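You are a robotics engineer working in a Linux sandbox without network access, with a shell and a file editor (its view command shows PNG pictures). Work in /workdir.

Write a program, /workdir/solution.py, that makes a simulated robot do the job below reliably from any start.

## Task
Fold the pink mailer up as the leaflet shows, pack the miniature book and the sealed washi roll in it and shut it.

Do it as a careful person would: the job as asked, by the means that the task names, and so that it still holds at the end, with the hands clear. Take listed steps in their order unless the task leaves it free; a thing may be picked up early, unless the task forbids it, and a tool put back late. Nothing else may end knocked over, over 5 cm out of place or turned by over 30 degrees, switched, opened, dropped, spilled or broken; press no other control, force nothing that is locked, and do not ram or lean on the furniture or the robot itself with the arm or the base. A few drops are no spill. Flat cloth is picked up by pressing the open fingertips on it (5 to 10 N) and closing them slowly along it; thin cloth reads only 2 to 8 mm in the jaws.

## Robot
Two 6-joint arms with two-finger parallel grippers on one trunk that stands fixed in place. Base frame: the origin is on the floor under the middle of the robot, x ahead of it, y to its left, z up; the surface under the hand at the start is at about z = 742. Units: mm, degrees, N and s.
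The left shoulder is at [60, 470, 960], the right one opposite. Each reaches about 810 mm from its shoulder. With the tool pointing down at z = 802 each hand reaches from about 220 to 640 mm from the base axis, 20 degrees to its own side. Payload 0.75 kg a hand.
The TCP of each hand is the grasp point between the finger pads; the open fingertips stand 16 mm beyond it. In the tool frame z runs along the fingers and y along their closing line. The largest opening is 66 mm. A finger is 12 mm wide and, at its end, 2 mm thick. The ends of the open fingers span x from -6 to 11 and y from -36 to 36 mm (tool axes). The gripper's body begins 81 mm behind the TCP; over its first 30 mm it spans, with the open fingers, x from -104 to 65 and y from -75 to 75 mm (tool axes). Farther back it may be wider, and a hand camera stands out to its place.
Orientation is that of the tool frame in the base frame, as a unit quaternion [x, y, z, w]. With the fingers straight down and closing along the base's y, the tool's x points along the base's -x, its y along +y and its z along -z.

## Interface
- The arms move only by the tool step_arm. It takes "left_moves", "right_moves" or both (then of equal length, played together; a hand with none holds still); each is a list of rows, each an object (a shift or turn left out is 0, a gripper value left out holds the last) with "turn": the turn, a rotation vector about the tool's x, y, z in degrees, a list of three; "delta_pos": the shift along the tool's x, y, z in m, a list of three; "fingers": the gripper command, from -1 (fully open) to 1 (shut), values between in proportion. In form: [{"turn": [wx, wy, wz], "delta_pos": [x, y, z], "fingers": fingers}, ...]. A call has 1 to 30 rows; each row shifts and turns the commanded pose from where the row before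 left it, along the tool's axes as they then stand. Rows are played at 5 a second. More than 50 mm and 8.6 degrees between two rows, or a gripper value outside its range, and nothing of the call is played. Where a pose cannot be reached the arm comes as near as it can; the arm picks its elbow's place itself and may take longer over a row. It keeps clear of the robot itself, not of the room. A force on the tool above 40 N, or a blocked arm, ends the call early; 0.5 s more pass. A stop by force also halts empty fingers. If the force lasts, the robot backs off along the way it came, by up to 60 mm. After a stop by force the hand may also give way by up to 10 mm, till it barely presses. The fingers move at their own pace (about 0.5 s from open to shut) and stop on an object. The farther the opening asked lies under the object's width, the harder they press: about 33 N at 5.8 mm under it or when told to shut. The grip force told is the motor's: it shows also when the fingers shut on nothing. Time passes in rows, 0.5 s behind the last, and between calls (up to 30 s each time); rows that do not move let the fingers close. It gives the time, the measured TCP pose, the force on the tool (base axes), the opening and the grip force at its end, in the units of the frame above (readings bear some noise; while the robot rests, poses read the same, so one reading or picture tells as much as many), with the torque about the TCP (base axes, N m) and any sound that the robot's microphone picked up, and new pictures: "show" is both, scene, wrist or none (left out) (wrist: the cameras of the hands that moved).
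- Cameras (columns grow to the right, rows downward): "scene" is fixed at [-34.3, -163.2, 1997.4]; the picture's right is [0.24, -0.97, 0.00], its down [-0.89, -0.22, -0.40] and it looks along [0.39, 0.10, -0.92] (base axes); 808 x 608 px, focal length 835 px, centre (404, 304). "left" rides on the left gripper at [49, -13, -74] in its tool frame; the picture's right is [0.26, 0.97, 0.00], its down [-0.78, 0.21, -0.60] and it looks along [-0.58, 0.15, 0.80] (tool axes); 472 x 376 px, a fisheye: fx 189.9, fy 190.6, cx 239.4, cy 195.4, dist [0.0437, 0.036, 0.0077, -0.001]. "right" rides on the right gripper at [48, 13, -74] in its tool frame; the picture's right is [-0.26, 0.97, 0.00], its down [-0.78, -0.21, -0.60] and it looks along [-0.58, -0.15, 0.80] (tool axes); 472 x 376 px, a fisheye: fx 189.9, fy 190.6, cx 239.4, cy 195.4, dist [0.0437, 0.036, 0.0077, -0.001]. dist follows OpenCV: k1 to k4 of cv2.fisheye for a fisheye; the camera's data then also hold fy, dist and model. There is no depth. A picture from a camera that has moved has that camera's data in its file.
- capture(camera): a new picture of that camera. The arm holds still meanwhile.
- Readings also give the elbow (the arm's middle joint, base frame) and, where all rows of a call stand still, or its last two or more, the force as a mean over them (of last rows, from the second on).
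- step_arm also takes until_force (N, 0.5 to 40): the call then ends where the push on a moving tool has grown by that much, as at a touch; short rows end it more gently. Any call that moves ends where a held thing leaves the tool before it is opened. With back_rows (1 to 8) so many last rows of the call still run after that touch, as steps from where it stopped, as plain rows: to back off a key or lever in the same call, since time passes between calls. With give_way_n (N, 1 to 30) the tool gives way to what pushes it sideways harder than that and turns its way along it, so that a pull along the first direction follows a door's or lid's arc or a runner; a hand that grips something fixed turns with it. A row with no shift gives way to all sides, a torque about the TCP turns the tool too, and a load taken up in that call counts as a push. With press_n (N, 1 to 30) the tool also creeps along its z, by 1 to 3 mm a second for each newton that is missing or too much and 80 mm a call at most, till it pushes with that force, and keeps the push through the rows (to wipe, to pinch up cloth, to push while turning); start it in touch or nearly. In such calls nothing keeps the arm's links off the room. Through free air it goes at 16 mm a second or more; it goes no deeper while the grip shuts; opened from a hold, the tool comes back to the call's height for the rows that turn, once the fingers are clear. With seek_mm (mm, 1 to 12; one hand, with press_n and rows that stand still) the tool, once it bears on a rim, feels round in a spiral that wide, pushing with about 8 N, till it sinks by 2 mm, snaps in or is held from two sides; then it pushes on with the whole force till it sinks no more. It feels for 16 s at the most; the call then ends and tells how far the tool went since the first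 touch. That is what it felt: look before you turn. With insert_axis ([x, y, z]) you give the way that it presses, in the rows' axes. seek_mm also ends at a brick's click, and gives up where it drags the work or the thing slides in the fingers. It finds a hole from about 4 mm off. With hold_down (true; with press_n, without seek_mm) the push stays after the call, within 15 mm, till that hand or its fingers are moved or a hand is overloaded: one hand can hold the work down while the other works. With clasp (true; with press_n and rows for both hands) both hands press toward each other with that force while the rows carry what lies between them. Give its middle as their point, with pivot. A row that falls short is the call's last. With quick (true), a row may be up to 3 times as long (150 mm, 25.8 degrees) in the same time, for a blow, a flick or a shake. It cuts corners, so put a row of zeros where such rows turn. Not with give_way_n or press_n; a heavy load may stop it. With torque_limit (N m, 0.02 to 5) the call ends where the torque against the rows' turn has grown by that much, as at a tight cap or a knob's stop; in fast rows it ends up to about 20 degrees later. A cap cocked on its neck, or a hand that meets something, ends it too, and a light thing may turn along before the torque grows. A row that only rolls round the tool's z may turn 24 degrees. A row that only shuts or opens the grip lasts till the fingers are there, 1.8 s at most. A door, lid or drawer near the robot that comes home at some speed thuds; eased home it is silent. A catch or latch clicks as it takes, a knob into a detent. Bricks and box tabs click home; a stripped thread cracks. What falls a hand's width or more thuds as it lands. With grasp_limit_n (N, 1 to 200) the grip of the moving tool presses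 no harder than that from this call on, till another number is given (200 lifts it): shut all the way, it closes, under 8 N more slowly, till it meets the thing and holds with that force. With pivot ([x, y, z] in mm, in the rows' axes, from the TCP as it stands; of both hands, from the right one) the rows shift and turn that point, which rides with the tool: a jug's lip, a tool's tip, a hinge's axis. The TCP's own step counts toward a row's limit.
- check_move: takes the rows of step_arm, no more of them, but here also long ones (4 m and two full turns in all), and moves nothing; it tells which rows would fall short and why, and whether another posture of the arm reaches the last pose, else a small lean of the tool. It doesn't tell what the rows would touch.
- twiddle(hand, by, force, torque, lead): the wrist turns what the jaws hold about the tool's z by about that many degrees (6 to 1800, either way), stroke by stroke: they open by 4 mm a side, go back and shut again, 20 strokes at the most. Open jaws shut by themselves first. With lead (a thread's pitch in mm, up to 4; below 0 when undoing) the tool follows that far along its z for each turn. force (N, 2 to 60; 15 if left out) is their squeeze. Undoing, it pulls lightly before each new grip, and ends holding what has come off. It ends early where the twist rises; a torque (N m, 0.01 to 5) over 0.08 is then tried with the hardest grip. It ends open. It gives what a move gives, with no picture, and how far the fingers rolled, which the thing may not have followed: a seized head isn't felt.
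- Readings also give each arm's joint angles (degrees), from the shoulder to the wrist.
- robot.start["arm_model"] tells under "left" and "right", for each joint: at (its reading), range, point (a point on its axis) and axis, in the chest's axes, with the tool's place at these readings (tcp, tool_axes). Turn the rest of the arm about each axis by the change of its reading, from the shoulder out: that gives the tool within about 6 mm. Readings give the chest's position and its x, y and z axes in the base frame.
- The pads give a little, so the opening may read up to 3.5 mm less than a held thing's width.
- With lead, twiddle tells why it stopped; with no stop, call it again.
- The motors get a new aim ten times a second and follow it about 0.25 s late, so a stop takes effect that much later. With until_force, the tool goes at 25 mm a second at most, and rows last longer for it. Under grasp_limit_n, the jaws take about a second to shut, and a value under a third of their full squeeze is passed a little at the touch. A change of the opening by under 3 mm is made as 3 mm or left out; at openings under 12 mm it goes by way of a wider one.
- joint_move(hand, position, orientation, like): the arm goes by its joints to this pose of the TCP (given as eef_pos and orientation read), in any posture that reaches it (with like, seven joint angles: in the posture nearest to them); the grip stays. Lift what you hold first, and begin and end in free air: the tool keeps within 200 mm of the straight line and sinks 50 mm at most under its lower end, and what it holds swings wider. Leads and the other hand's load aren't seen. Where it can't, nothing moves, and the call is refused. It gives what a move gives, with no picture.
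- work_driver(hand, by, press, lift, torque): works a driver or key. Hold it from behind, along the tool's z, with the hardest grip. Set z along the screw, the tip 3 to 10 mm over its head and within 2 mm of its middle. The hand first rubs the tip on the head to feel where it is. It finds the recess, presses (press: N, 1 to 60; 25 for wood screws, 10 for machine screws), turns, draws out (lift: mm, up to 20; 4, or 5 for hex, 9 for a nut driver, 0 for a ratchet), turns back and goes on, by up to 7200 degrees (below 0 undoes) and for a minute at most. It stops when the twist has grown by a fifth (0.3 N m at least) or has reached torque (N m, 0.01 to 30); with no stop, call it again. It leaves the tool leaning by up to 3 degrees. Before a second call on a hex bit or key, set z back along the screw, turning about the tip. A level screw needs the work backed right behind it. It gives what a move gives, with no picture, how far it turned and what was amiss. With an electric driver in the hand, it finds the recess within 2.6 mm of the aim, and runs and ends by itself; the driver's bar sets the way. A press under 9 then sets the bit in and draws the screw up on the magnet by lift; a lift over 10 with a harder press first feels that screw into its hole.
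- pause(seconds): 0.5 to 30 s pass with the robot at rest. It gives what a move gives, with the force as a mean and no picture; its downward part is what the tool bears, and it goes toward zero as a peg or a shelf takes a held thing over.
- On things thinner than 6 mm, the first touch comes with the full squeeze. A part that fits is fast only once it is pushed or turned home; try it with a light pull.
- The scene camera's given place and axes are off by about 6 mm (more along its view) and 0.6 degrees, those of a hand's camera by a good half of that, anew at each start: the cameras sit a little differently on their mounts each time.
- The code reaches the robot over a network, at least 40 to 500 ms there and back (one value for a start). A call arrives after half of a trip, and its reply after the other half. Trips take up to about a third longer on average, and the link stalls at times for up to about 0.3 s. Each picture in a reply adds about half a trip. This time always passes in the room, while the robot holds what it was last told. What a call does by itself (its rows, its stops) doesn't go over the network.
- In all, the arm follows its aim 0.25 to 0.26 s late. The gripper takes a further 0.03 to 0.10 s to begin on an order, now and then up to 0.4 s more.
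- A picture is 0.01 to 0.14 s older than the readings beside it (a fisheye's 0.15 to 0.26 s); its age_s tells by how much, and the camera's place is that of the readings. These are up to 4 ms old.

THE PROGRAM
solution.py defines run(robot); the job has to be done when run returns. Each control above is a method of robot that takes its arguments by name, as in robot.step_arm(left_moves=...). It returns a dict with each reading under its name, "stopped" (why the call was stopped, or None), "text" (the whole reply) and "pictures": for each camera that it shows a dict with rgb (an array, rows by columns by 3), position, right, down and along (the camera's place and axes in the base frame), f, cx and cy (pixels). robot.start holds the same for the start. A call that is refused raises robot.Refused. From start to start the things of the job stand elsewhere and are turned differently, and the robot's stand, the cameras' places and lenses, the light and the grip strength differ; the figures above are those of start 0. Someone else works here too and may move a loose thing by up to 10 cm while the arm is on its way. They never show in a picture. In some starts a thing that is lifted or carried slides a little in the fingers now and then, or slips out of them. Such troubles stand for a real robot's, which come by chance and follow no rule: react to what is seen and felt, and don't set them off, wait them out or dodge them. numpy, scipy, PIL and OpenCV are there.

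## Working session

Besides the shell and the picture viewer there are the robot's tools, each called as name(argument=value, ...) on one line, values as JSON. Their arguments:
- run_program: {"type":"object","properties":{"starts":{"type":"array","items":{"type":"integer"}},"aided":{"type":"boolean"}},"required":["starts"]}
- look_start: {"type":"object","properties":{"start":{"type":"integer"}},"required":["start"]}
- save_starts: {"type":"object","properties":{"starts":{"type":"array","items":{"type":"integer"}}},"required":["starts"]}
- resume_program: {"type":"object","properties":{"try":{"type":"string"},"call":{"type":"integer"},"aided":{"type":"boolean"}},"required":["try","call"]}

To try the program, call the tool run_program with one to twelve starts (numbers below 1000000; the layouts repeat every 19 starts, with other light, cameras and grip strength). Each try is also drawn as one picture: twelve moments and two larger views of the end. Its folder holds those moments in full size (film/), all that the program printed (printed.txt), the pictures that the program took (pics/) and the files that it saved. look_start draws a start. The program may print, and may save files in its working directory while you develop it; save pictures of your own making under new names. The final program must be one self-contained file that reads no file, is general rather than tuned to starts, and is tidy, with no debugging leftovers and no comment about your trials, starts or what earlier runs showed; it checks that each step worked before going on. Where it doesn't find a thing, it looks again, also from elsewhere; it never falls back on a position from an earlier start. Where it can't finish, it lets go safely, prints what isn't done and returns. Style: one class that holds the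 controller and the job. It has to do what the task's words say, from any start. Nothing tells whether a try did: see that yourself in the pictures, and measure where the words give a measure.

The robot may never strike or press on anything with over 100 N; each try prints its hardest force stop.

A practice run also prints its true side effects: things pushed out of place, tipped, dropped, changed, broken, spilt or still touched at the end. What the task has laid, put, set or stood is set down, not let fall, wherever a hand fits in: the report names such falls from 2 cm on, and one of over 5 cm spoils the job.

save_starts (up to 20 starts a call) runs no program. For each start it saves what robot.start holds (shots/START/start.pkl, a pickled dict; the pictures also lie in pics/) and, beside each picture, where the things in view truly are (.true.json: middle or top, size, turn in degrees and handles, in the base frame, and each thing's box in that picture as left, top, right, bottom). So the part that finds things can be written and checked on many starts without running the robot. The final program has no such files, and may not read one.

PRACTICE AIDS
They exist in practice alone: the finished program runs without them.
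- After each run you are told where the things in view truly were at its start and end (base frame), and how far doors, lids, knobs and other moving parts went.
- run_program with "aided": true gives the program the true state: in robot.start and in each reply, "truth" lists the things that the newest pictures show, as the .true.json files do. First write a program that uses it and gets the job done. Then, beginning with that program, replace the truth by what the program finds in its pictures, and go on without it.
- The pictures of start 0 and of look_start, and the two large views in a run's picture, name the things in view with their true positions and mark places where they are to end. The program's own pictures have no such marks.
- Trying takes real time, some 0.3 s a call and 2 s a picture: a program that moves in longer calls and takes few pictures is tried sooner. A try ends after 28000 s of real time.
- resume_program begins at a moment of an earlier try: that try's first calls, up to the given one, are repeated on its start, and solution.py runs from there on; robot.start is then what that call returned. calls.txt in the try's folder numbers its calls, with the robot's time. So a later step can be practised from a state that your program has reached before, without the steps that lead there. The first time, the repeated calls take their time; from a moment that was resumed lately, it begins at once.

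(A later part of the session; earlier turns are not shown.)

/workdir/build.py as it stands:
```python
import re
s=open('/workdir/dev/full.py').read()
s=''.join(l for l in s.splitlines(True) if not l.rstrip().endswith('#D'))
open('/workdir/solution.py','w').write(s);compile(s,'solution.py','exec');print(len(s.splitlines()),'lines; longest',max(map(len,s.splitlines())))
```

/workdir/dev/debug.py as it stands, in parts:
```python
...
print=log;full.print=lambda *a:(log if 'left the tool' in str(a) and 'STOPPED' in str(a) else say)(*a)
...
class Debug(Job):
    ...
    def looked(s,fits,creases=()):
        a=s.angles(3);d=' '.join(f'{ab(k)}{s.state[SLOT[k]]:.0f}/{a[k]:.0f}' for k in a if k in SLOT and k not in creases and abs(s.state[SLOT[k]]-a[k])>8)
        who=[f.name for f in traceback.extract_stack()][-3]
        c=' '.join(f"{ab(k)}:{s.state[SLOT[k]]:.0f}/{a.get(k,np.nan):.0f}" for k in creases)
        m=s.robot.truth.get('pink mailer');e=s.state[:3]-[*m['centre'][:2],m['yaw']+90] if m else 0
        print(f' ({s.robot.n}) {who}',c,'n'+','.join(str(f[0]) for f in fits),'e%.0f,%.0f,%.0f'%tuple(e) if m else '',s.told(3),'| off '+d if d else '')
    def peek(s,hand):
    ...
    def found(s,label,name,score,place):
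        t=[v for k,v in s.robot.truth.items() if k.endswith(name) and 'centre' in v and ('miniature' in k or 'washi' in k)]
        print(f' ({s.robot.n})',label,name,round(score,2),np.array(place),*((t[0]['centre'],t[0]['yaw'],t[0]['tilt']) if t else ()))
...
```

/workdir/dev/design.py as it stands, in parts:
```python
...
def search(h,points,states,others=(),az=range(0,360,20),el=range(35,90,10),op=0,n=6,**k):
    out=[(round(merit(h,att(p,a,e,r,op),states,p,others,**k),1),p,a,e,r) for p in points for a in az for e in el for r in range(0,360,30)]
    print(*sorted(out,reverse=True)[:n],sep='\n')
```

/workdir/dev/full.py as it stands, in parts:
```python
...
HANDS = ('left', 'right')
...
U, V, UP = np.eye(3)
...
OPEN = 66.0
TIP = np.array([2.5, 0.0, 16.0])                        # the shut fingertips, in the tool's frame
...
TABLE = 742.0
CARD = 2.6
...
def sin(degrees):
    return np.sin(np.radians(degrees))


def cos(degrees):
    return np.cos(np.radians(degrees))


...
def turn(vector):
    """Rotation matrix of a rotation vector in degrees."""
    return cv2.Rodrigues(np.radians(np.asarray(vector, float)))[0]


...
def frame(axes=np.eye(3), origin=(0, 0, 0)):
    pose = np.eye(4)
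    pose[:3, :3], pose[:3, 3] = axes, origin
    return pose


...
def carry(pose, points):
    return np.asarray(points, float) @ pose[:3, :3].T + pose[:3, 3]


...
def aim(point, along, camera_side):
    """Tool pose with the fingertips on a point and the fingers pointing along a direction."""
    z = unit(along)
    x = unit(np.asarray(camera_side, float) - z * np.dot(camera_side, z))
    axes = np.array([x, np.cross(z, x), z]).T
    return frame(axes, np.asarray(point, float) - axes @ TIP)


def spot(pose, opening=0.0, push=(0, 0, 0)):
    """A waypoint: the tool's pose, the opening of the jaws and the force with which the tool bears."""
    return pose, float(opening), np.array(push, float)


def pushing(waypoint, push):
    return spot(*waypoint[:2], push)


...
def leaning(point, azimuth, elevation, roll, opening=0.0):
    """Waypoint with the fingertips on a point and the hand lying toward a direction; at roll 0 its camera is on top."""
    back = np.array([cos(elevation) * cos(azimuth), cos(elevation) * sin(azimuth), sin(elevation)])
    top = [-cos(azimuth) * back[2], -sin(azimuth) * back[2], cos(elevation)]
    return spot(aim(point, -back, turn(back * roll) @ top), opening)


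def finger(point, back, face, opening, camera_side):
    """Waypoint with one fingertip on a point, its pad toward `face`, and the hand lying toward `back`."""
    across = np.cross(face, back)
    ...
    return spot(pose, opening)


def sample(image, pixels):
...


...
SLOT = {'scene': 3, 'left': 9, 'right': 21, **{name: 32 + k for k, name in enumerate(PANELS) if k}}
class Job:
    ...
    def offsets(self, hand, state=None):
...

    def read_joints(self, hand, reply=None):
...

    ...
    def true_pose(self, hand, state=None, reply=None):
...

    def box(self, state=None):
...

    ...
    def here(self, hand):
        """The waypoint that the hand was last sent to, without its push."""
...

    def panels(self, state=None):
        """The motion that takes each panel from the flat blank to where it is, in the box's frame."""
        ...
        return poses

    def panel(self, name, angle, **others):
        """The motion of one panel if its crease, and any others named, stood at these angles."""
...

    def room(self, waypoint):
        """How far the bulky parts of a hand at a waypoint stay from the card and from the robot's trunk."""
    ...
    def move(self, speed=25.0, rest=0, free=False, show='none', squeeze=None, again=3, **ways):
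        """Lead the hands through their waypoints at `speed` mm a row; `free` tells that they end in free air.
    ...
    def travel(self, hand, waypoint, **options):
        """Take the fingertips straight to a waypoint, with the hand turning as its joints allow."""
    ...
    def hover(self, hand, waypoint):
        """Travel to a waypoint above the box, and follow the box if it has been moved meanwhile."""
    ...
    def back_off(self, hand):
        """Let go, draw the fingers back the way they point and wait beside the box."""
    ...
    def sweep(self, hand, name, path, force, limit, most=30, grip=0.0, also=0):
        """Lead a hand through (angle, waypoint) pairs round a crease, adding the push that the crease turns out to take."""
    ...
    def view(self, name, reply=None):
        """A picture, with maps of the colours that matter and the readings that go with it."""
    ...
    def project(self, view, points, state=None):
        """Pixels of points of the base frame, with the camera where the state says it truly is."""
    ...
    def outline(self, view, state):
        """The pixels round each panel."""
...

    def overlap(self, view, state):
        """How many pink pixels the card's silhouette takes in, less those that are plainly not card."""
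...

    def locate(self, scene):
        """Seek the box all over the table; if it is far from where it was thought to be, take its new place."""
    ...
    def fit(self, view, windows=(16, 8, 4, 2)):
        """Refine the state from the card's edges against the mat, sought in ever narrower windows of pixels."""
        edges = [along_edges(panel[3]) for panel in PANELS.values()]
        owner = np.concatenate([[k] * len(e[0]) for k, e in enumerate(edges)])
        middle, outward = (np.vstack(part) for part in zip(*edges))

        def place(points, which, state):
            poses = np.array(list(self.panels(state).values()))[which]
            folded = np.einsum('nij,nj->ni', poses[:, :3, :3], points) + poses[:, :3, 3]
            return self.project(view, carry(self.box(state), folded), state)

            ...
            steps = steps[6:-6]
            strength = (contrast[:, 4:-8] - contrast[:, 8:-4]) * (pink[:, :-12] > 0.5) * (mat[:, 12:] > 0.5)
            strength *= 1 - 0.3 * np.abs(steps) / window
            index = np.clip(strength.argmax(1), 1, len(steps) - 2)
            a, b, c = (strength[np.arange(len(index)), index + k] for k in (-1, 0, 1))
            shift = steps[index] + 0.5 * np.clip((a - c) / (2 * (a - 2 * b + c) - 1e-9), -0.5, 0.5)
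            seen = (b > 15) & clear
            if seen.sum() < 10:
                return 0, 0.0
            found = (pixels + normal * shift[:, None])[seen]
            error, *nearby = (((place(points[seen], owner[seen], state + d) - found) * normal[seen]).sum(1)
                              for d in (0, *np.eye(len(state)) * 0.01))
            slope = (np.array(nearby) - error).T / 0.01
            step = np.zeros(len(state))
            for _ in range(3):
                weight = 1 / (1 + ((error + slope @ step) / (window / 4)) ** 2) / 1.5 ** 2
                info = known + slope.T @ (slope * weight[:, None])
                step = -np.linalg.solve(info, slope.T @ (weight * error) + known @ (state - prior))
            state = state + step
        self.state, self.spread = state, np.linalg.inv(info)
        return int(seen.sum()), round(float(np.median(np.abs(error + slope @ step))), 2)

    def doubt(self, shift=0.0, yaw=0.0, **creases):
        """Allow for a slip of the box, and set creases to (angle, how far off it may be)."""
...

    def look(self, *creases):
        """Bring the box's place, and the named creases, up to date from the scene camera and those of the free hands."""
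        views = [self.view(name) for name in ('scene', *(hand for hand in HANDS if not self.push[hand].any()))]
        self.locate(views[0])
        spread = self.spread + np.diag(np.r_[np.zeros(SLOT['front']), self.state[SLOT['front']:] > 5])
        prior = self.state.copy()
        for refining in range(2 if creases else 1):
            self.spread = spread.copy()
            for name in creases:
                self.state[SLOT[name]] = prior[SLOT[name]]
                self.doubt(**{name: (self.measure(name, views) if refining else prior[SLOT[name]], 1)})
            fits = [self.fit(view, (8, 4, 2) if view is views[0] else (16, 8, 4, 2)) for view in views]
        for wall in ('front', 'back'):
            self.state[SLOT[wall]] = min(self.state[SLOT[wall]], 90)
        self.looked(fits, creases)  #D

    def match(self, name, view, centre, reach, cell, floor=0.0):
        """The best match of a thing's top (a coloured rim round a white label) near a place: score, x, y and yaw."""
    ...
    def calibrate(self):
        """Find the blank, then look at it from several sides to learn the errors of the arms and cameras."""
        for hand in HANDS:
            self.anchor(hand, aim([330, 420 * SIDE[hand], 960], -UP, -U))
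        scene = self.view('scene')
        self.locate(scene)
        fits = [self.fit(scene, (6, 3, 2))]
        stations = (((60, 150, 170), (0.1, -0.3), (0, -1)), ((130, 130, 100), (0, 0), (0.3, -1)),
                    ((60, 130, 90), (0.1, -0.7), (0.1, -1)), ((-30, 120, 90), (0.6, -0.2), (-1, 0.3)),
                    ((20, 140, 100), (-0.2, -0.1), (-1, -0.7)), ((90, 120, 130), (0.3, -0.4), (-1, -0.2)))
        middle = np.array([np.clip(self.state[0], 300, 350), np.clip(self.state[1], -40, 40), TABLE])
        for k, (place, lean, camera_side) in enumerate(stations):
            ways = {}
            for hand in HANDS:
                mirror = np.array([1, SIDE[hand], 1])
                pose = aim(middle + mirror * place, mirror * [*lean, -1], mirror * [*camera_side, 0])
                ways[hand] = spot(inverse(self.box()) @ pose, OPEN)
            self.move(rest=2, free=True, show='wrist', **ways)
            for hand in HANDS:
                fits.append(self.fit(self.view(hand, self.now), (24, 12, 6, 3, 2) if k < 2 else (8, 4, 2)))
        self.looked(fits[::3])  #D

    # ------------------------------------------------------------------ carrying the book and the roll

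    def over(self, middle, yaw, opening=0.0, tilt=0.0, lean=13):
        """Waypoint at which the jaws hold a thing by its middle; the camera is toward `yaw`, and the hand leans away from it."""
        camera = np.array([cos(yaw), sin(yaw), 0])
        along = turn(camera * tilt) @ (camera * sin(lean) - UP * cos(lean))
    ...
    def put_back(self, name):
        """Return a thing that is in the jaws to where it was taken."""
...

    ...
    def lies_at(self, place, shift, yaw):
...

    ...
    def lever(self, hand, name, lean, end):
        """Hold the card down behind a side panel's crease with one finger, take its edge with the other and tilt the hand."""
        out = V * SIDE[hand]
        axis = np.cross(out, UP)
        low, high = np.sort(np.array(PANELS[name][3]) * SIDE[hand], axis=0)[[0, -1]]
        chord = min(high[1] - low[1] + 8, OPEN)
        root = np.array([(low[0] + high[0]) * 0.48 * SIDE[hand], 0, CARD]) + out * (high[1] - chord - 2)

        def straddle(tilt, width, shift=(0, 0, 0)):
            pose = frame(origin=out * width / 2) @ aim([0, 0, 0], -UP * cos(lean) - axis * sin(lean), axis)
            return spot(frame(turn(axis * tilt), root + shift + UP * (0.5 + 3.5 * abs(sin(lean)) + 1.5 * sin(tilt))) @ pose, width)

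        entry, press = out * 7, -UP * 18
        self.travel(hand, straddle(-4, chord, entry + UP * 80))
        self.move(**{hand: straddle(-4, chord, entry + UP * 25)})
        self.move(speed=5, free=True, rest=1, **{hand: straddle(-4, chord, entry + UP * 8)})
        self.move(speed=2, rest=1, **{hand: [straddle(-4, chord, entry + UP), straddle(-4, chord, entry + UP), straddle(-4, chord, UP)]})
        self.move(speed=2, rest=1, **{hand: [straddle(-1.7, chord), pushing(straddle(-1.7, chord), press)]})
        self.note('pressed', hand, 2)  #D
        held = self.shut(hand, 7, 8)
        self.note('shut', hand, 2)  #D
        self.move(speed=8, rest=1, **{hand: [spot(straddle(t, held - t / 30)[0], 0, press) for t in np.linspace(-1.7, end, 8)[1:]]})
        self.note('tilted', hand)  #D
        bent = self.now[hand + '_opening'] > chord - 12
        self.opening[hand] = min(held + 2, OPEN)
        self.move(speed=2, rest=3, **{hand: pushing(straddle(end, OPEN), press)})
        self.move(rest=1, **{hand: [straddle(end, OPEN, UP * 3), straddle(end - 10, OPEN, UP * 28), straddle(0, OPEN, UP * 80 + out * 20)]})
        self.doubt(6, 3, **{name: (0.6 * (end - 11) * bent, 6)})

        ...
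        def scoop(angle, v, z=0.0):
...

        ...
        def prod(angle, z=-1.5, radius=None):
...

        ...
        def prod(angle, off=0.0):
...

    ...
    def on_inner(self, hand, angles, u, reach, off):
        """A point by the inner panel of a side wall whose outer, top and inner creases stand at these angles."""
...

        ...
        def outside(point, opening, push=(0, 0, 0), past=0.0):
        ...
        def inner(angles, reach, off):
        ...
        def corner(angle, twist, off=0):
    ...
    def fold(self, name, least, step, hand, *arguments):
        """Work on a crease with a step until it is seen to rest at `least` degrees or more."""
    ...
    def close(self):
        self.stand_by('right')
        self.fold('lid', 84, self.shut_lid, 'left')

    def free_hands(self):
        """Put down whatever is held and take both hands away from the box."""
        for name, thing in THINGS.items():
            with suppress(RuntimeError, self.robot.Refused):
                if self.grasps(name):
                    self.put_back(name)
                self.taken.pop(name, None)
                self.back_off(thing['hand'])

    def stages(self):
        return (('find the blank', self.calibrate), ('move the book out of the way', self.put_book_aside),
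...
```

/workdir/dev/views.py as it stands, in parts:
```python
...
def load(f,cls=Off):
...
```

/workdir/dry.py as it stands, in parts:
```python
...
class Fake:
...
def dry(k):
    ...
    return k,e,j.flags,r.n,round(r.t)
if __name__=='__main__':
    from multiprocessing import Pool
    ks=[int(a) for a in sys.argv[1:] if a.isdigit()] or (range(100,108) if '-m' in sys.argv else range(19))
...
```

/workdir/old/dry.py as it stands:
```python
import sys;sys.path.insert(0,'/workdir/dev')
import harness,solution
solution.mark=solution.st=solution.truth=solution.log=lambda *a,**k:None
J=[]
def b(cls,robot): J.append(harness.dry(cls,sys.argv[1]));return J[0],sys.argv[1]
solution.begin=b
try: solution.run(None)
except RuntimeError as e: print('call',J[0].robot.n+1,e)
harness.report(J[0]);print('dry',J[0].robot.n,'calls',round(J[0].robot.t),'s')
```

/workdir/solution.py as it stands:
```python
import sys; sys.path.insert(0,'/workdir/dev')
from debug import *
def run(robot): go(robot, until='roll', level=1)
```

```bash
cd /workdir && for d in runs/07[12]_start*; do echo -n "$d "; grep -h "calibrate\|put_book_aside" $d/log.txt | cut -c1-70 | tr '\n' '|'; echo; done; python3 - <<'E'
import glob,json
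for k in range(19):
    f=glob.glob(f'/workdir/shots/{k}/pics/*scene*.true.json')
    if not f: continue
    t=json.load(open(f[0]))
    t=t if isinstance(t,list) else t.get('things',t)
    print(k,[(x['name'][-6:],[round(c) for c in x['centre'][:2]]) for x in t if x['name'] in('pink mailer','miniature book','sealed washi roll')])
E
```

```text
runs/071_start10  (33) put_book_aside  n251,127,110 e0,-4,-1  @316,61 y-2 |
runs/071_start11  (33) put_book_aside  n223,144,99 e-4,3,1  @360,-45 y-19 |
runs/071_start12 
runs/071_start7  (33) put_book_aside  n225,132,118 e5,-3,-1  @378,73 y-17 |
runs/071_start8 
runs/071_start9  (33) put_book_aside  n246,119,134 e-3,-5,-0  @368,77 y-12 |
runs/072_start12  (33) put_book_aside  n240,119,121 e-0,-2,-1  @324,-107 y13 |
runs/072_start13  (33) put_book_aside  n256,137,139 e-1,7,2  @345,-8 y-7 |
runs/072_start14  (33) put_book_aside  n249,123,116 e-3,0,0  @336,109 y-18 |
runs/072_start15  (33) put_book_aside  n215,124,0 e-1,1,-0  @325,6 y-15 |
runs/072_start16  (33) put_book_aside  n207,116,140 e2,2,0  @285,-51 y0 |
runs/072_start17  (33) put_book_aside  n220,133,112 e-0,-1,0  @301,24 y-12 |
runs/072_start18  (33) put_book_aside  n204,127,156 e2,2,0  @310,-105 y23 |
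runs/072_start8  (36) put_book_aside  n218,135,124 e5,-2,0  @314,68 y-18 |
0 [('mailer', [341, 9]), ('e book', [458, -277]), ('i roll', [524, 143])]
1 [('mailer', [318, 32]), ('e book', [523, -151]), ('i roll', [498, 223])]
2 [('mailer', [308, -104]), ('e book', [392, -404]), ('i roll', [551, 99])]
3 [('mailer', [300, -2]), ('e book', [436, -261]), ('i roll', [512, 220])]
4 [('mailer', [354, -84]), ('e book', [502, -374]), ('i roll', [589, 106])]
5 [('mailer', [287, -44]), ('e book', [470, -245]), ('i roll', [549, 131])]
6 [('mailer', [357, 0]), ('e book', [522, -271]), ('i roll', [586, 165])]
7 [('mailer', [378, 73]), ('e book', [508, -198]), ('i roll', [584, 242])]
8 [('mailer', [314, 68]), ('e book', [513, -156]), ('i roll', [479, 252])]
9 [('mailer', [368, 77]), ('e book', [433, -163]), ('i roll', [521, 274])]
10 [('mailer', [316, 61]), ('e book', [476, -193]), ('i roll', [553, 236])]
11 [('mailer', [360, -45]), ('e book', [476, -302]), ('i roll', [563, 112])]
12 [('mailer', [324, -107]), ('e book', [442, -346]), ('i roll', [535, 88])]
13 [('mailer', [345, -8]), ('e book', [524, -312]), ('i roll', [512, 159])]
14 [('mailer', [336, 109]), ('e book', [468, -152]), ('i roll', [546, 258])]
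15 [('mailer', [325, 6]), ('e book', [511, -215]), ('i roll', [535, 164])]
16 [('mailer', [285, -51]), ('e book', [503, -255]), ('i roll', [479, 155])]
17 [('mailer', [301, 24]), ('e book', [428, -258]), ('i roll', [550, 189])]
18 [('mailer', [310, -105]), ('e book', [481, -353]), ('i roll', [542, 108])]
```

```bash
cd /workdir && python3 - <<'E'
s=open('dev/full.py').read()
def rep(a,b):
    global s
    assert s.count(a)==1,(s.count(a),a)
    s=s.replace(a,b)
rep('''        """Refine the state from the card's edges against the mat, sought in ever narrower windows of pixels."""
''','''        """Refine the state from the card's edges, sought in ever narrower windows; gives how many points were found."""
''')
rep("                return 0, 0.0\n","                return 0\n")
rep("        return int(seen.sum()), round(float(np.median(np.abs(error + slope @ step))), 2)\n","        return seen.sum()\n")
rep('''        """Bring the box's place, and the named creases, up to date from the scene camera and those of the free hands."""
''','''        """Update the box's place and the named creases from the scene camera and those of the free hands."""
''')
rep('''            fits = [self.fit(view, (8, 4, 2) if view is views[0] else (16, 8, 4, 2)) for view in views]
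''','''            edges = [self.fit(view, (8, 4, 2) if view is views[0] else (16, 8, 4, 2)) for view in views]
''')
rep('''        self.looked(fits, creases)  #D
''','''        self.looked(edges, creases)  #D
        if sum(edges) < 25:
            raise RuntimeError('the mailer is not to be seen')
''')
old=s[s.index("        scene = self.view('scene')\n        self.locate(scene)\n        fits ="):s.index("        stations = (")]
rep(old,'''        unlearnt = self.state.copy(), self.spread.copy()
        scene = self.view('scene')
        self.locate(scene)
        if self.fit(scene, (6, 3, 2)) < 40:
            raise RuntimeError('the blank is not to be seen')
''')
rep('''                fits.append(self.fit(self.view(hand, self.now), (24, 12, 6, 3, 2) if k < 2 else (8, 4, 2)))
        self.looked(fits[::3])  #D
''','''                self.fit(self.view(hand, self.now), (24, 12, 6, 3, 2) if k < 2 else (8, 4, 2))
        place = self.state[:3].copy()
        self.locate(self.view('scene'))
        self.looked([])  #D
        if not self.lies_at(place, 3, 1):
            self.state, self.spread = unlearnt
            raise RuntimeError('the blank was moved meanwhile')
''')
rep("        self.travel(hand, straddle(-4, chord, entry + UP * 80))\n","        self.hover(hand, straddle(-4, chord, entry + UP * 80))\n")
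rep('''        self.fold('lid', 84, self.shut_lid, 'left')
''','''        self.fold('lid', 84, self.shut_lid, 'left')
        flaps = ('tuck', 'left wing', 'right wing')
        self.look(*flaps)
        if min(self.state[SLOT[flap]] for flap in flaps) < 65:
            raise RuntimeError('a flap of the lid sticks out of the box')
''')
rep('''                    self.put_back(name)
                self.taken.pop(name, None)
                self.back_off(thing['hand'])
''','''                    self.put_back(name)
            self.taken.pop(name, None)
            with suppress(RuntimeError, self.robot.Refused):
                self.back_off(thing['hand'])
''')
open('dev/full.py','w').write(s)
d=open('dev/debug.py').read()
d=d.replace("','.join(str(f[0]) for f in fits)","','.join(str(f) for f in fits)")
open('dev/debug.py','w').write(d)
E
grep -h " n[0-9]" runs/07[12]_start*/log.txt | python3 -c "
import sys,re
v=sorted((sum(map(int,re.search(r' n([\d,]+)',l)[1].split(','))),l[:60]) for l in sys.stdin)
print(*v[:5],sep='\n')"; grep -n "def fit\|def look\|def view\|def locate" dry.py; awk 'length>120 && !/#D$/ {print FILENAME":"FNR": "length}' dev/full.py | wc -l
```

```text
(136, ' (49) hold_down  n136 e1,1,0  @311,-106 y23 \n')
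(138, ' (49) hold_down  n138 e3,2,0  @285,-53 y0 \n')
(153, ' (49) hold_down  n153 e5,-2,-1  @378,72 y-17 \n')
(155, ' (49) hold_down  n155 e-4,3,1  @360,-45 y-19 \n')
(156, ' (205) hold_down  n156 e1,2,0  @373,-89 y2 \n')
34:    def view(s,*a): return None
35:    def fit(s,*a): return 100,.2
38:    def locate(s,v):
43
```

```bash
cd /workdir && sed -i 's/def fit(s,\*a): return 100,.2/def fit(s,*a): return 100/' dry.py && awk 'length>120 && !/#D$/ {print FNR": "$0}' dev/full.py
```

```text
32: THINGS = {'book': dict(hand='right', width=52, height=18, rim=4.3), 'roll': dict(hand='left', width=48, height=16, rim=8.5)}
189:             panels[f'{hand} {name}'] = (parent, (0, side * outline[0][1]), (0, side), [(u, side * v) for u, v in outline])
218:         self.lag_spread = {h: np.diag(np.r_[[0.1] * 6, 0.5, 0.3, 0.07, 0.15, 0.1, 0.07, 0.07, 0.07] ** 2) for h in HANDS}
325:         load = [np.linalg.norm((points[4] + points[2] - 2 * points[1])[:2]) / 720, np.linalg.norm((points[4] - points[2])[:2]) / 320]
357:         self.drift[hand] = np.clip(self.drift[hand] + (joints + strain - self.plan[hand] - self.strain[hand]) / 0.1, -1, 1)
382:                 count = max(count, np.linalg.norm(span[:3]) / speed, np.linalg.norm(span[3:]) / min(6.0, 1.5 + speed / 4),
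428:         holders = {h: pushing(self.here(h), self.box()[:3, :3].T @ self.push[h]) for h in HANDS if h not in moved and self.push[h].any()}
430:             self.goal[hand], self.plan[hand], self.drift[hand] = self.true_pose(hand), self.read_joints(hand), np.zeros(6)
446:         start, first, last = self.plan[hand] + self.offsets(hand), carry(self.goal[hand], TIP), carry(box @ waypoint[0], TIP)
477:         """Sink through waypoints just above the mat, on which a fingertip would stick; gives the trim in height that it takes.
522:         """Lead a hand through (angle, waypoint) pairs round a crease, adding the push that the crease turns out to take."""
541:         self.move(speed=6, rest=1, **{hand: [pushing(way, self.panel(name, a)[:3, 2] * push) for (a, way), push in zip(path, pushes)]})
559:             pink=pink.astype(np.float32), mat=mat.astype(np.float32), card=np.float32(2) * pink - (pink | mat | (g > 4.85)),
593:         chart = sample(scene['card'], self.project(scene, np.stack(np.broadcast_arrays(xs[:, None], ys[None], TABLE), -1)))
615:         scores = np.array([sum(self.overlap(view, np.r_[self.state[:k], angle, self.state[k + 1:]]) for view in views) for angle in trials])
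636:             points = middle + UP * CARD / 2 * np.sign(((place(middle + UP, owner, state) - pixels) * normal).sum(1))[:, None]
708:                 score = score * np.sqrt(cv2.matchTemplate(chart, (band / band.sum()).astype(np.float32), cv2.TM_CCORR).clip(0))
721:             best = max(best, *(self.match(name, self.view(camera), (430, side * 250), 280, 2.0) for camera in (hand, 'scene')))
761:         """Waypoint at which the jaws hold a thing by its middle; the camera is toward `yaw`, and the hand leans away from it."""
779:                     choices.append((min(self.room(grip), slack * 2, 30) - abs(joints[5] - self.plan[hand][5]) / 15 - lean, yaw, lean))
932:         """Hold the card down behind a side panel's crease with one finger, take its edge with the other and tilt the hand."""
941:             return spot(frame(turn(axis * tilt), root + shift + UP * (0.5 + 3.5 * abs(sin(lean)) + 1.5 * sin(tilt))) @ pose, width)
947:         self.move(speed=2, rest=1, **{hand: [straddle(-4, chord, entry + UP), straddle(-4, chord, entry + UP), straddle(-4, chord, UP)]})
952:         self.move(speed=8, rest=1, **{hand: [spot(straddle(t, held - t / 30)[0], 0, press) for t in np.linspace(-1.7, end, 8)[1:]]})
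957:         self.move(rest=1, **{hand: [straddle(end, OPEN, UP * 3), straddle(end - 10, OPEN, UP * 28), straddle(0, OPEN, UP * 80 + out * 20)]})
969:             slope, lean = np.interp(roll, [8, 28, 55, 75], [35, 29, 14, 5]), np.interp(roll, [8, 45], [0, 20 * (wall == 'back')])
988:         force = self.sweep(hand, wall, [(a, scoop(a, v, z)) for a in np.linspace(0, 100, 9) if a > rest - 4 and a], 2, limit=8, also=V * 3)
998:             azimuth, elevation = np.interp(angle, [45, 60, 90, 135], [-77, -66, -54, -48]), np.interp(angle, [50, 90, 135, 170], [10, 20, 40, 55])
1005:         force = self.sweep(hand, 'back', [prod(a) for a in (60, 75, 90, 102, 114, 126) if a > rest], 0.5, limit=16, grip=0.3)
1041:             point = carry(self.panel(name, angle), [out * (54 + np.interp(angle, [45, 70, 95], [20, 33, 39])), side * 126, CARD / 2 - 2])
1069:         """Take a wall from above and bear down on it; `away` is the side from which the hand comes and to which it leaves."""
1130:         self.move(speed=8, **{hand: [outside(inner(angles, 42, 2.5), 34) for angles in ((75, 8, 60), (55, 4, 45), (40, 0, 35))]})
1143:             return pushing(leaning(self.on_inner(hand, angles, 2, 5, off), 90 * side, elevation, -90 * side), inward * push - UP * press)
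1155:         self.move(speed=5, **{hand: [prod((90, 85, 40), 3, 6), prod((88, 50, 40), 0, 0, 6), prod((66, 50, 40), 0, 0, 14)]})
1169:             return finger([-face[0] * opening / 2, side * away, z], back, face, opening, along * cos(twist) - square * sin(twist))
1178:             self.move(speed=5, rest=1, **{hand: pushing(corner(angle, twist), force * (inward * sin(angle) + UP * cos(angle)))})
1180:         for step in ((92.5, 52, 50, 40, 24), (89.5, 50, 44, 0, 15), (89.5, 36, 40, 0, 10), (89.5, 23, 33, 0, 8), (89.5, 14, 27, 0, 8)):
1186:         for z, force, squeeze in ((18, 0, 14), (16, 8, 14), (13, 14, 14), (11, 18, 14), (11, 24, 14), (11, 28, 14), (11, 28, 20)):
1197:             self.doubt(3, 2, front=(90, 1.5), back=(89, 1.5), **{f'{hand} {part}': (a, 2) for part, a in seated.items()})
1208:             return spot(self.panel('tuck', angle) @ aim([244, side * 58, CARD / 2], [-sin(15), -side * cos(15), 0], U), opening)
1270:         for step in ((0, 95, 42, 2), (3, 112, 42, 3), (18, 112, 38, 4), (33, 112, 34, 4), (48, 112, 30, 4), (60, 112, 26, 4), (69, 110, 22, 4)):
1311:         holds = {'back': leaning([-15, 20, CARD + 1.5], 170, 55, 90), 'front': leaning([10, 35, CARD + 1.5], 80, 60, 90)}
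1390:         """Do a stage of the job; where it goes amiss, free the hands, look again and try anew. Tells whether it worked."""
```

```bash
cd /workdir && cat dry.py | head -70; cp dev/full.py tmp/full_before.py
```

```text
import sys;sys.path.insert(0,'/workdir/dev')
from debug import *
import builtins;print=full.print=builtins.print
def _box(x,y,z,s=12):
    g=[np.linspace(a,b,max(2,int((b-a)/s)+1)) for a,b in(x,y,z)]
    P=np.stack(np.meshgrid(*g,indexing='ij'),-1);m=np.ones(P.shape[:3],bool);m[1:-1,1:-1,1:-1]=0
    return P[m]
BODY=np.vstack([_box((-35,33),(-75,75),(-105,-70)),_box((33,62),(-22,22),(-95,-72)),_box((-108,-35),(-23,23),(-150,-85)),_box((-35,35),(-35,35),(-230,-105))])
F=np.array([(2.5*max(0,1-d/80)+x*min(2.7+.42*d,28),y*min(1.5+.52*d,28),16-d) for d in(0,6,12,18,25,32,39,46,56,66,76) for x in(-1,0,1) for y in(0,1)])
def fingers(op): return np.vstack([F+[0,op/2,0],F*[1,-1,1]-[0,op/2,0]])
class Fake:
    class Refused(Exception): pass
    def __init__(s,start): s.n=0;s.t=0;s.start=start;s.truth={};s.width=None
    def reply(s):
        j=s.j;o={'stopped':None,'text':'','clock':s.t,'pictures':{},'heard':'click, click'}
        for h in HANDS:
            q=j.plan.get(h,np.array(s.start[h+'_joint angles'])[JOINTS]);X=j.forward(h,q)[0]
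            where=[f.name for f in traceback.extract_stack()]
            w=next((v for k,v in dict(lever=58,fold_ear=7,hold=2,seat_wall=8.5,crease_tuck=2,pick=j.width,bear=j.width).items() if k in where),0)
            o.update({h+'_eef_pos':X[:3,3].tolist(),h+'_orientation':Rotation.from_matrix(X[:3,:3]).as_quat().tolist(),h+'_joint angles':np.insert(q,2,0).tolist(),h+'_ft_force':[0,0,0],h+'_opening':j.opening[h] or w})
        return o
    def step_arm(s,**a):
        s.n+=1
        for h in HANDS:
            for r in a.get(h+'_moves',[]):
                if np.linalg.norm(r.get('delta_pos',[0]))>.05 or np.linalg.norm(r.get('turn',[0]))>8.6: s.j.flag('ROW TOO LONG',0,1)
        s.t+=.5+.2*max(len(a.get(h+'_moves',[])) for h in HANDS);return s.reply()
    def joint_move(s,hand,position,orientation,like):
        s.j.plan[hand]=s.j.posture(hand,frame(Rotation.from_quat(orientation).as_matrix(),position));return s.reply()
    def capture(s,**a): s.n+=1;return s.reply()
    pause=capture
class Dry(Job):
    note=keep=looked=peek=found=learn_lag=lambda *a:None
    def view(s,*a): return None
    def fit(s,*a): return 100
    def measure(s,n,v): return s.state[SLOT[n]]
    def inside(s,name): return np.hypot(*(np.array(s.things[name][:2])-s.state[:2]))<60
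    def locate(s,v):
        if not s.state[0]: s.state[:3]=s.blank
    def match(s,name,view,centre,reach,cell,floor=0): s.width=THINGS[name]['width']-1;return (.9,*s.things[name])
    def set_down(s,name,w):
        Job.set_down(s,name,w);X=s.box()@w[0];s.things[name]=(*carry(X,TIP)[:2],np.degrees(np.arctan2(X[1,1],X[0,1])))
    def flag(s,what,v,limit):
        if v<limit:
            names=[f.name for f in traceback.extract_stack() if f.filename.endswith('full.py') and f.name not in('row','rows','move','bear','attempt','fold','<lambda>')]
            k=('.'.join(names[-2:] if names[-1] in('travel','sweep','land','hold','rise','hold_down','feel','unwind') else names[-1:]),what);s.flags[k]=min(s.flags.get(k,999),v)
    def audit(s):
        if len(s.goal)<2: return
        c={h:carry(s.goal[h],np.vstack([BODY,fingers(s.opening[h])])) for h in HANDS}
        if np.linalg.norm(s.goal['left'][:3,3]-s.goal['right'][:3,3])<330: s.flag('hands',cKDTree(c['left']).query(c['right'])[0].min(),12)
        for h in HANDS:
            if s.last.get(h) is s.goal[h]: continue
            s.last[h]=s.goal[h];P=c[h];q=s.plan[h];L=s.chain[h]['limits'];pts=s.forward(h,q)[2]
            s.flag(h[0]+' low',P[:len(BODY),2].min()-TABLE,9);s.flag(h[0]+' x',P[P[:,2]<860,0].min(initial=999),184)
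            s.flag(h[0]+' reach',610-np.linalg.norm(pts[4]-pts[1]),15);s.flag(h[0]+' j5',abs(q[4]),12);s.flag(h[0]+' lim',np.minimum(q-L[:,0],L[:,1]-q).min(),6)
            if CARDS:
                where=[f.name for f in traceback.extract_stack()]
                Q=carry(inverse(s.box()),P if 'pack' in where else P[:len(BODY)])
                for n,X in s.panels().items():
                    if n=='base': continue
                    o=np.array(PANELS[n][3]);l=carry(inverse(X),Q)
                    s.flag(h[0]+' '+ab(n),np.linalg.norm(l-np.clip(l,[*o.min(0),0],[*o.max(0),CARD]),axis=1).min(),9 if 'pack' in where else 4)
            for o in s.obstacles:
                Q=carry(o[1],P);d=np.linalg.norm(Q-np.clip(Q,-o[2],o[2]),axis=1).min();s.flag(h[0]+' '+o[0],d,8)
CARDS='-c' in sys.argv
BASE=FOLDING_PLACE.copy(),PACKING_PLACE.copy()
CORNERS=[(a,b,c) for a in(-9,9) for b in(-9,9) for c in(-4,4)]
def dry(k):
    if k>=100:
        FOLDING_PLACE[:]=BASE[0]+CORNERS[k-100];PACKING_PLACE[:]=BASE[1]+CORNERS[k-100];return (str(CORNERS[k-100]).replace(' ',''),*dry(1)[1:])
```

```bash
cd /workdir && cat > tmp/hashdry.py <<'E'
"""Sum of all rows sent in a dry run: equal sums = same behaviour."""
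import sys,re
src=open('/workdir/dry.py').read().split("if __name__")[0]
src=src[:src.index("from multiprocessing")] if "from multiprocessing" in src and src.index("from multiprocessing")>2000 else src
exec(src)
tot=[0.0];old=Fake.step_arm
def step(s,**a):
    for h in HANDS:
        for i,r in enumerate(a.get(h+'_moves',[])): tot[0]+=(i+1)*(np.abs(r.get('delta_pos',[0])).sum()*1000+np.abs(r.get('turn',[0])).sum()+r['fingers'])
    return old(s,**a)
Fake.step_arm=step
for k in (3,14): dry(k);builtins.print(k,round(tot[0],4))
E
sed -n 70,100p dry.py; export OMP_NUM_THREADS=1; python3 tmp/hashdry.py 2>&1 | tail -4
```

```text
        FOLDING_PLACE[:]=BASE[0]+CORNERS[k-100];PACKING_PLACE[:]=BASE[1]+CORNERS[k-100];return (str(CORNERS[k-100]).replace(' ',''),*dry(1)[1:])
    st=pickle.load(open(f'/workdir/shots/{k}/start.pkl','rb'));T=json.load(open(f'/workdir/shots/{k}/pics/000_scene.true.json'))['things']
    r=Fake(st);j=r.j=Dry(r);N={t['name']:t for t in T};m=N['pink mailer']
    j.blank=(*m['centre'][:2],m['yaw']+90);j.things={n:(*N[f]['centre'][:2],N[f]['yaw']) for n,f in(('book','miniature book'),('roll','sealed washi roll'))}
    j.flags={};j.last={};j.width=0
    j.obstacles=[(t['name'][-7:],inverse(frame(turn([0,0,t.get('yaw',0)]),t['centre'])),np.array(t['size'])/2) for t in T if 'centre' in t and len(t.get('size',[]))==3 and not any(w in t['name'] for w in('mailer','miniature','washi'))]
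    try:
        for _,step,*a in j.stages(): step(*a)
        e=''
    except RuntimeError as x: e=f'FAILED {x} {[f.name for f in traceback.extract_tb(x.__traceback__)][1:]}'
    return k,e,j.flags,r.n,round(r.t)
if __name__=='__main__':
    from multiprocessing import Pool
    ks=[int(a) for a in sys.argv[1:] if a.isdigit()] or (range(100,108) if '-m' in sys.argv else range(19))
    R=Pool(min(len(ks),os.cpu_count())).map(dry,ks);A={}
    for k,e,f,n,t in R:
        if e: print(k,e)
        for key,v in f.items(): A.setdefault(key,[]).append((round(v),k))
    for key,v in A.items(): print(*key,'min',min(v),'n',len(v))
    print('calls',R[0][3],'time',R[0][4])
3 268484.9183
14 547540.3306
```

```bash
cd /workdir && cat > tmp/wrap.py <<'E'
import textwrap
L=open('dev/full.py').read().split('\n')
R={
32:"""THINGS = {'book': dict(hand='right', width=52, height=18, rim=4.3),
          'roll': dict(hand='left', width=48, height=16, rim=8.5)}""",
189:"""crease = (0, side * outline[0][1])
panels[f'{hand} {name}'] = (parent, crease, (0, side), [(u, side * v) for u, v in outline])""",
218:"""lag_doubt = np.r_[[0.1] * 6, 0.5, 0.3, 0.07, 0.15, 0.1, 0.07, 0.07, 0.07]
self.lag_spread = {h: np.diag(lag_doubt ** 2) for h in HANDS}""",
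325:"""load = [np.linalg.norm((points[4] + points[2] - 2 * points[1])[:2]) / 720,
        np.linalg.norm((points[4] - points[2])[:2]) / 320]""",
357:"""advance = joints + strain - self.plan[hand] - self.strain[hand]
self.drift[hand] = np.clip(self.drift[hand] + advance / 0.1, -1, 1)""",
382:"""count = max(count, np.linalg.norm(span[:3]) / speed, np.linalg.norm(harder) / 5,""",
383:"""np.linalg.norm(span[3:]) / min(6.0, 1.5 + speed / 4))""",
428:"""holders = {h: pushing(self.here(h), self.box()[:3, :3].T @ self.push[h])
           for h in HANDS if h not in moved and self.push[h].any()}""",
430:"""self.goal[hand], self.plan[hand] = self.true_pose(hand), self.read_joints(hand)
self.drift[hand] = np.zeros(6)""",
446:"""start = self.plan[hand] + self.offsets(hand)
first, last = carry(self.goal[hand], TIP), carry(box @ waypoint[0], TIP)""",
477:'''"""Sink through waypoints just above the mat, on which a fingertip would stick; gives the trim in height.''',
522:'''"""Lead a hand through (angle, waypoint) pairs round a crease, adding the push that it turns out to take."""''',
541:"""way = [pushing(waypoint, self.panel(name, a)[:3, 2] * push) for (a, waypoint), push in zip(path, pushes)]
self.move(speed=6, rest=1, **{hand: way})""",
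559:"""pink=pink.astype(np.float32), mat=mat.astype(np.float32),
card=np.float32(2) * pink - (pink | mat | (g > 4.85)),""",
593:"""table = np.stack(np.broadcast_arrays(xs[:, None], ys[None], TABLE), -1)
chart = sample(scene['card'], self.project(scene, table))""",
615:"""states = [np.r_[self.state[:k], angle, self.state[k + 1:]] for angle in trials]
scores = np.array([sum(self.overlap(view, state) for view in views) for state in states])""",
636:"""face = np.sign(((place(middle + UP, owner, state) - pixels) * normal).sum(1))
points = middle + UP * CARD / 2 * face[:, None]""",
708:"""share = cv2.matchTemplate(chart, (band / band.sum()).astype(np.float32), cv2.TM_CCORR)
score = score * np.sqrt(share.clip(0))""",
721:"""for camera in (hand, 'scene'):
    best = max(best, self.match(name, self.view(camera), (430, side * 250), 280, 2.0))""",
761:'''"""Waypoint at which the jaws hold a thing by its middle, with the camera toward `yaw`."""''',
779:"""cost = abs(joints[5] - self.plan[hand][5]) / 15 + lean
choices.append((min(self.room(grip), slack * 2, 30) - cost, yaw, lean))""",
932:'''"""Hold the card down behind a side panel's crease with one finger, take its edge with the other and tilt."""''',
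941:"""height = 0.5 + 3.5 * abs(sin(lean)) + 1.5 * sin(tilt)
return spot(frame(turn(axis * tilt), root + shift + UP * height) @ pose, width)""",
947:"""self.move(speed=2, rest=1, **{hand: [straddle(-4, chord, shift) for shift in (entry + UP, entry + UP, UP)]})""",
952:"""tilting = [spot(straddle(t, held - t / 30)[0], 0, press) for t in np.linspace(-1.7, end, 8)[1:]]
self.move(speed=8, rest=1, **{hand: tilting})""",
957:"""self.move(rest=1, **{hand: [straddle(end, OPEN, UP * 3), straddle(end - 10, OPEN, UP * 28),
                            straddle(0, OPEN, UP * 80 + out * 20)]})""",
969:"""slope = np.interp(roll, [8, 28, 55, 75], [35, 29, 14, 5])
lean = np.interp(roll, [8, 45], [0, 20 * (wall == 'back')])""",
988:"""path = [(a, scoop(a, v, z)) for a in np.linspace(12.5, 100, 8) if a > rest - 4]
force = self.sweep(hand, wall, path, 2, limit=8, also=V * 3)""",
998:"""azimuth = np.interp(angle, [45, 60, 90, 135], [-77, -66, -54, -48])
elevation = np.interp(angle, [50, 90, 135, 170], [10, 20, 40, 55])""",
1005:"""path = [prod(a) for a in (60, 75, 90, 102, 114, 126) if a > rest]
force = self.sweep(hand, 'back', path, 0.5, limit=16, grip=0.3)""",
1041:"""radius = np.interp(angle, [45, 70, 95], [20, 33, 39])
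point = carry(self.panel(name, angle), [out * (54 + radius), side * 126, CARD / 2 - 2])""",
1069:'''"""Take a wall from above and bear down on it; the hand comes from the side `away` and leaves to it."""''',
1130:"""yielding = [outside(inner(angles, 42, 2.5), 34) for angles in ((75, 8, 60), (55, 4, 45), (40, 0, 35))]
self.move(speed=8, **{hand: yielding})""",
1143:"""waypoint = leaning(self.on_inner(hand, angles, 2, 5, off), 90 * side, elevation, -90 * side)
return pushing(waypoint, inward * push - UP * press)""",
1155:"""yielding = [prod((90, 85, 40), 3, 6), prod((88, 50, 40), off=6), prod((66, 50, 40), off=14)]
self.move(speed=5, **{hand: yielding})""",
1169:"""camera_side = along * cos(twist) - square * sin(twist)
return finger([-face[0] * opening / 2, side * away, z], back, face, opening, camera_side)""",
1178:"""push = force * (inward * sin(angle) + UP * cos(angle))
self.move(speed=5, rest=1, **{hand: pushing(corner(angle, twist), push)})""",
1180:"""for step in ((92.5, 52, 50, 40, 24), (89.5, 50, 44, 0, 15), (89.5, 36, 40, 0, 10),
             (89.5, 23, 33, 0, 8), (89.5, 14, 27, 0, 8)):""",
1186:"""for z, force, squeeze in ((18, 0, 14), (16, 8, 14), (13, 14, 14), (11, 18, 14),
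                          (11, 24, 14), (11, 28, 14), (11, 28, 20)):""",
1197:"""self.doubt(3, 2, front=(90, 1.5), back=(89, 1.5), **{f'{hand} {k}': (a, 2) for k, a in seated.items()})""",
1208:"""flat = aim([244, side * 58, CARD / 2], [-sin(15), -side * cos(15), 0], U)
return spot(self.panel('tuck', angle) @ flat, opening)""",
1270:"""for step in ((0, 95, 42, 2), (3, 112, 42, 3), (18, 112, 38, 4), (33, 112, 34, 4),
             (48, 112, 30, 4), (60, 112, 26, 4), (69, 110, 22, 4)):""",
1311:"""holds = {'back': leaning([-15, 20, CARD + 1.5], 170, 55, 90),
         'front': leaning([10, 35, CARD + 1.5], 80, 60, 90)}""",
1390:'''"""Do a stage of the job; where it goes amiss, free the hands, look and try anew. Tells whether it worked."""''',
}
print(L[382])
for n,t in R.items():
    ind=L[n-1][:len(L[n-1])-len(L[n-1].lstrip())]
    L[n-1]=textwrap.indent(t,ind)
open('dev/full.py','w').write('\n'.join(L))
E
python3 tmp/wrap.py; export OMP_NUM_THREADS=1; python3 tmp/hashdry.py 2>&1 | tail -4; awk 'length>120 && !/#D$/ {print FNR": "$0}' dev/full.py; python3 build.py; python3 - <<'E'
import ast,re
s=open('/workdir/solution.py').read();t=ast.parse(s)
names=[n.name for n in ast.walk(t) if isinstance(n,ast.FunctionDef)]+[x.id for n in t.body if isinstance(n,ast.Assign) for x in ast.walk(n.targets[0]) if isinstance(x,ast.Name)]
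print('unused:',[n for n in names if len(re.findall(r'\b'+n+r'\b',s))<2])
for f in ast.walk(t):
    if isinstance(f,ast.FunctionDef):
        st={n.id for n in ast.walk(f) if isinstance(n,ast.Name) and isinstance(n.ctx,ast.Store)}|{a.arg for a in f.args.args};ld={n.id for n in ast.walk(f) if isinstance(n,ast.Name) and isinstance(n.ctx,ast.Load)}
        if st-ld-{'_','self'}: print(f.name,st-ld-{'_','self'})
E
```

```text
                            np.linalg.norm(harder) / 5)
3 268484.9183
14 547540.3306
1414 lines; longest 120
unused: ['__init__']
```

```bash
cd /workdir && cp dev/full.py old/full_074.py && grep -c "#D" solution.py
```

```text
0
```

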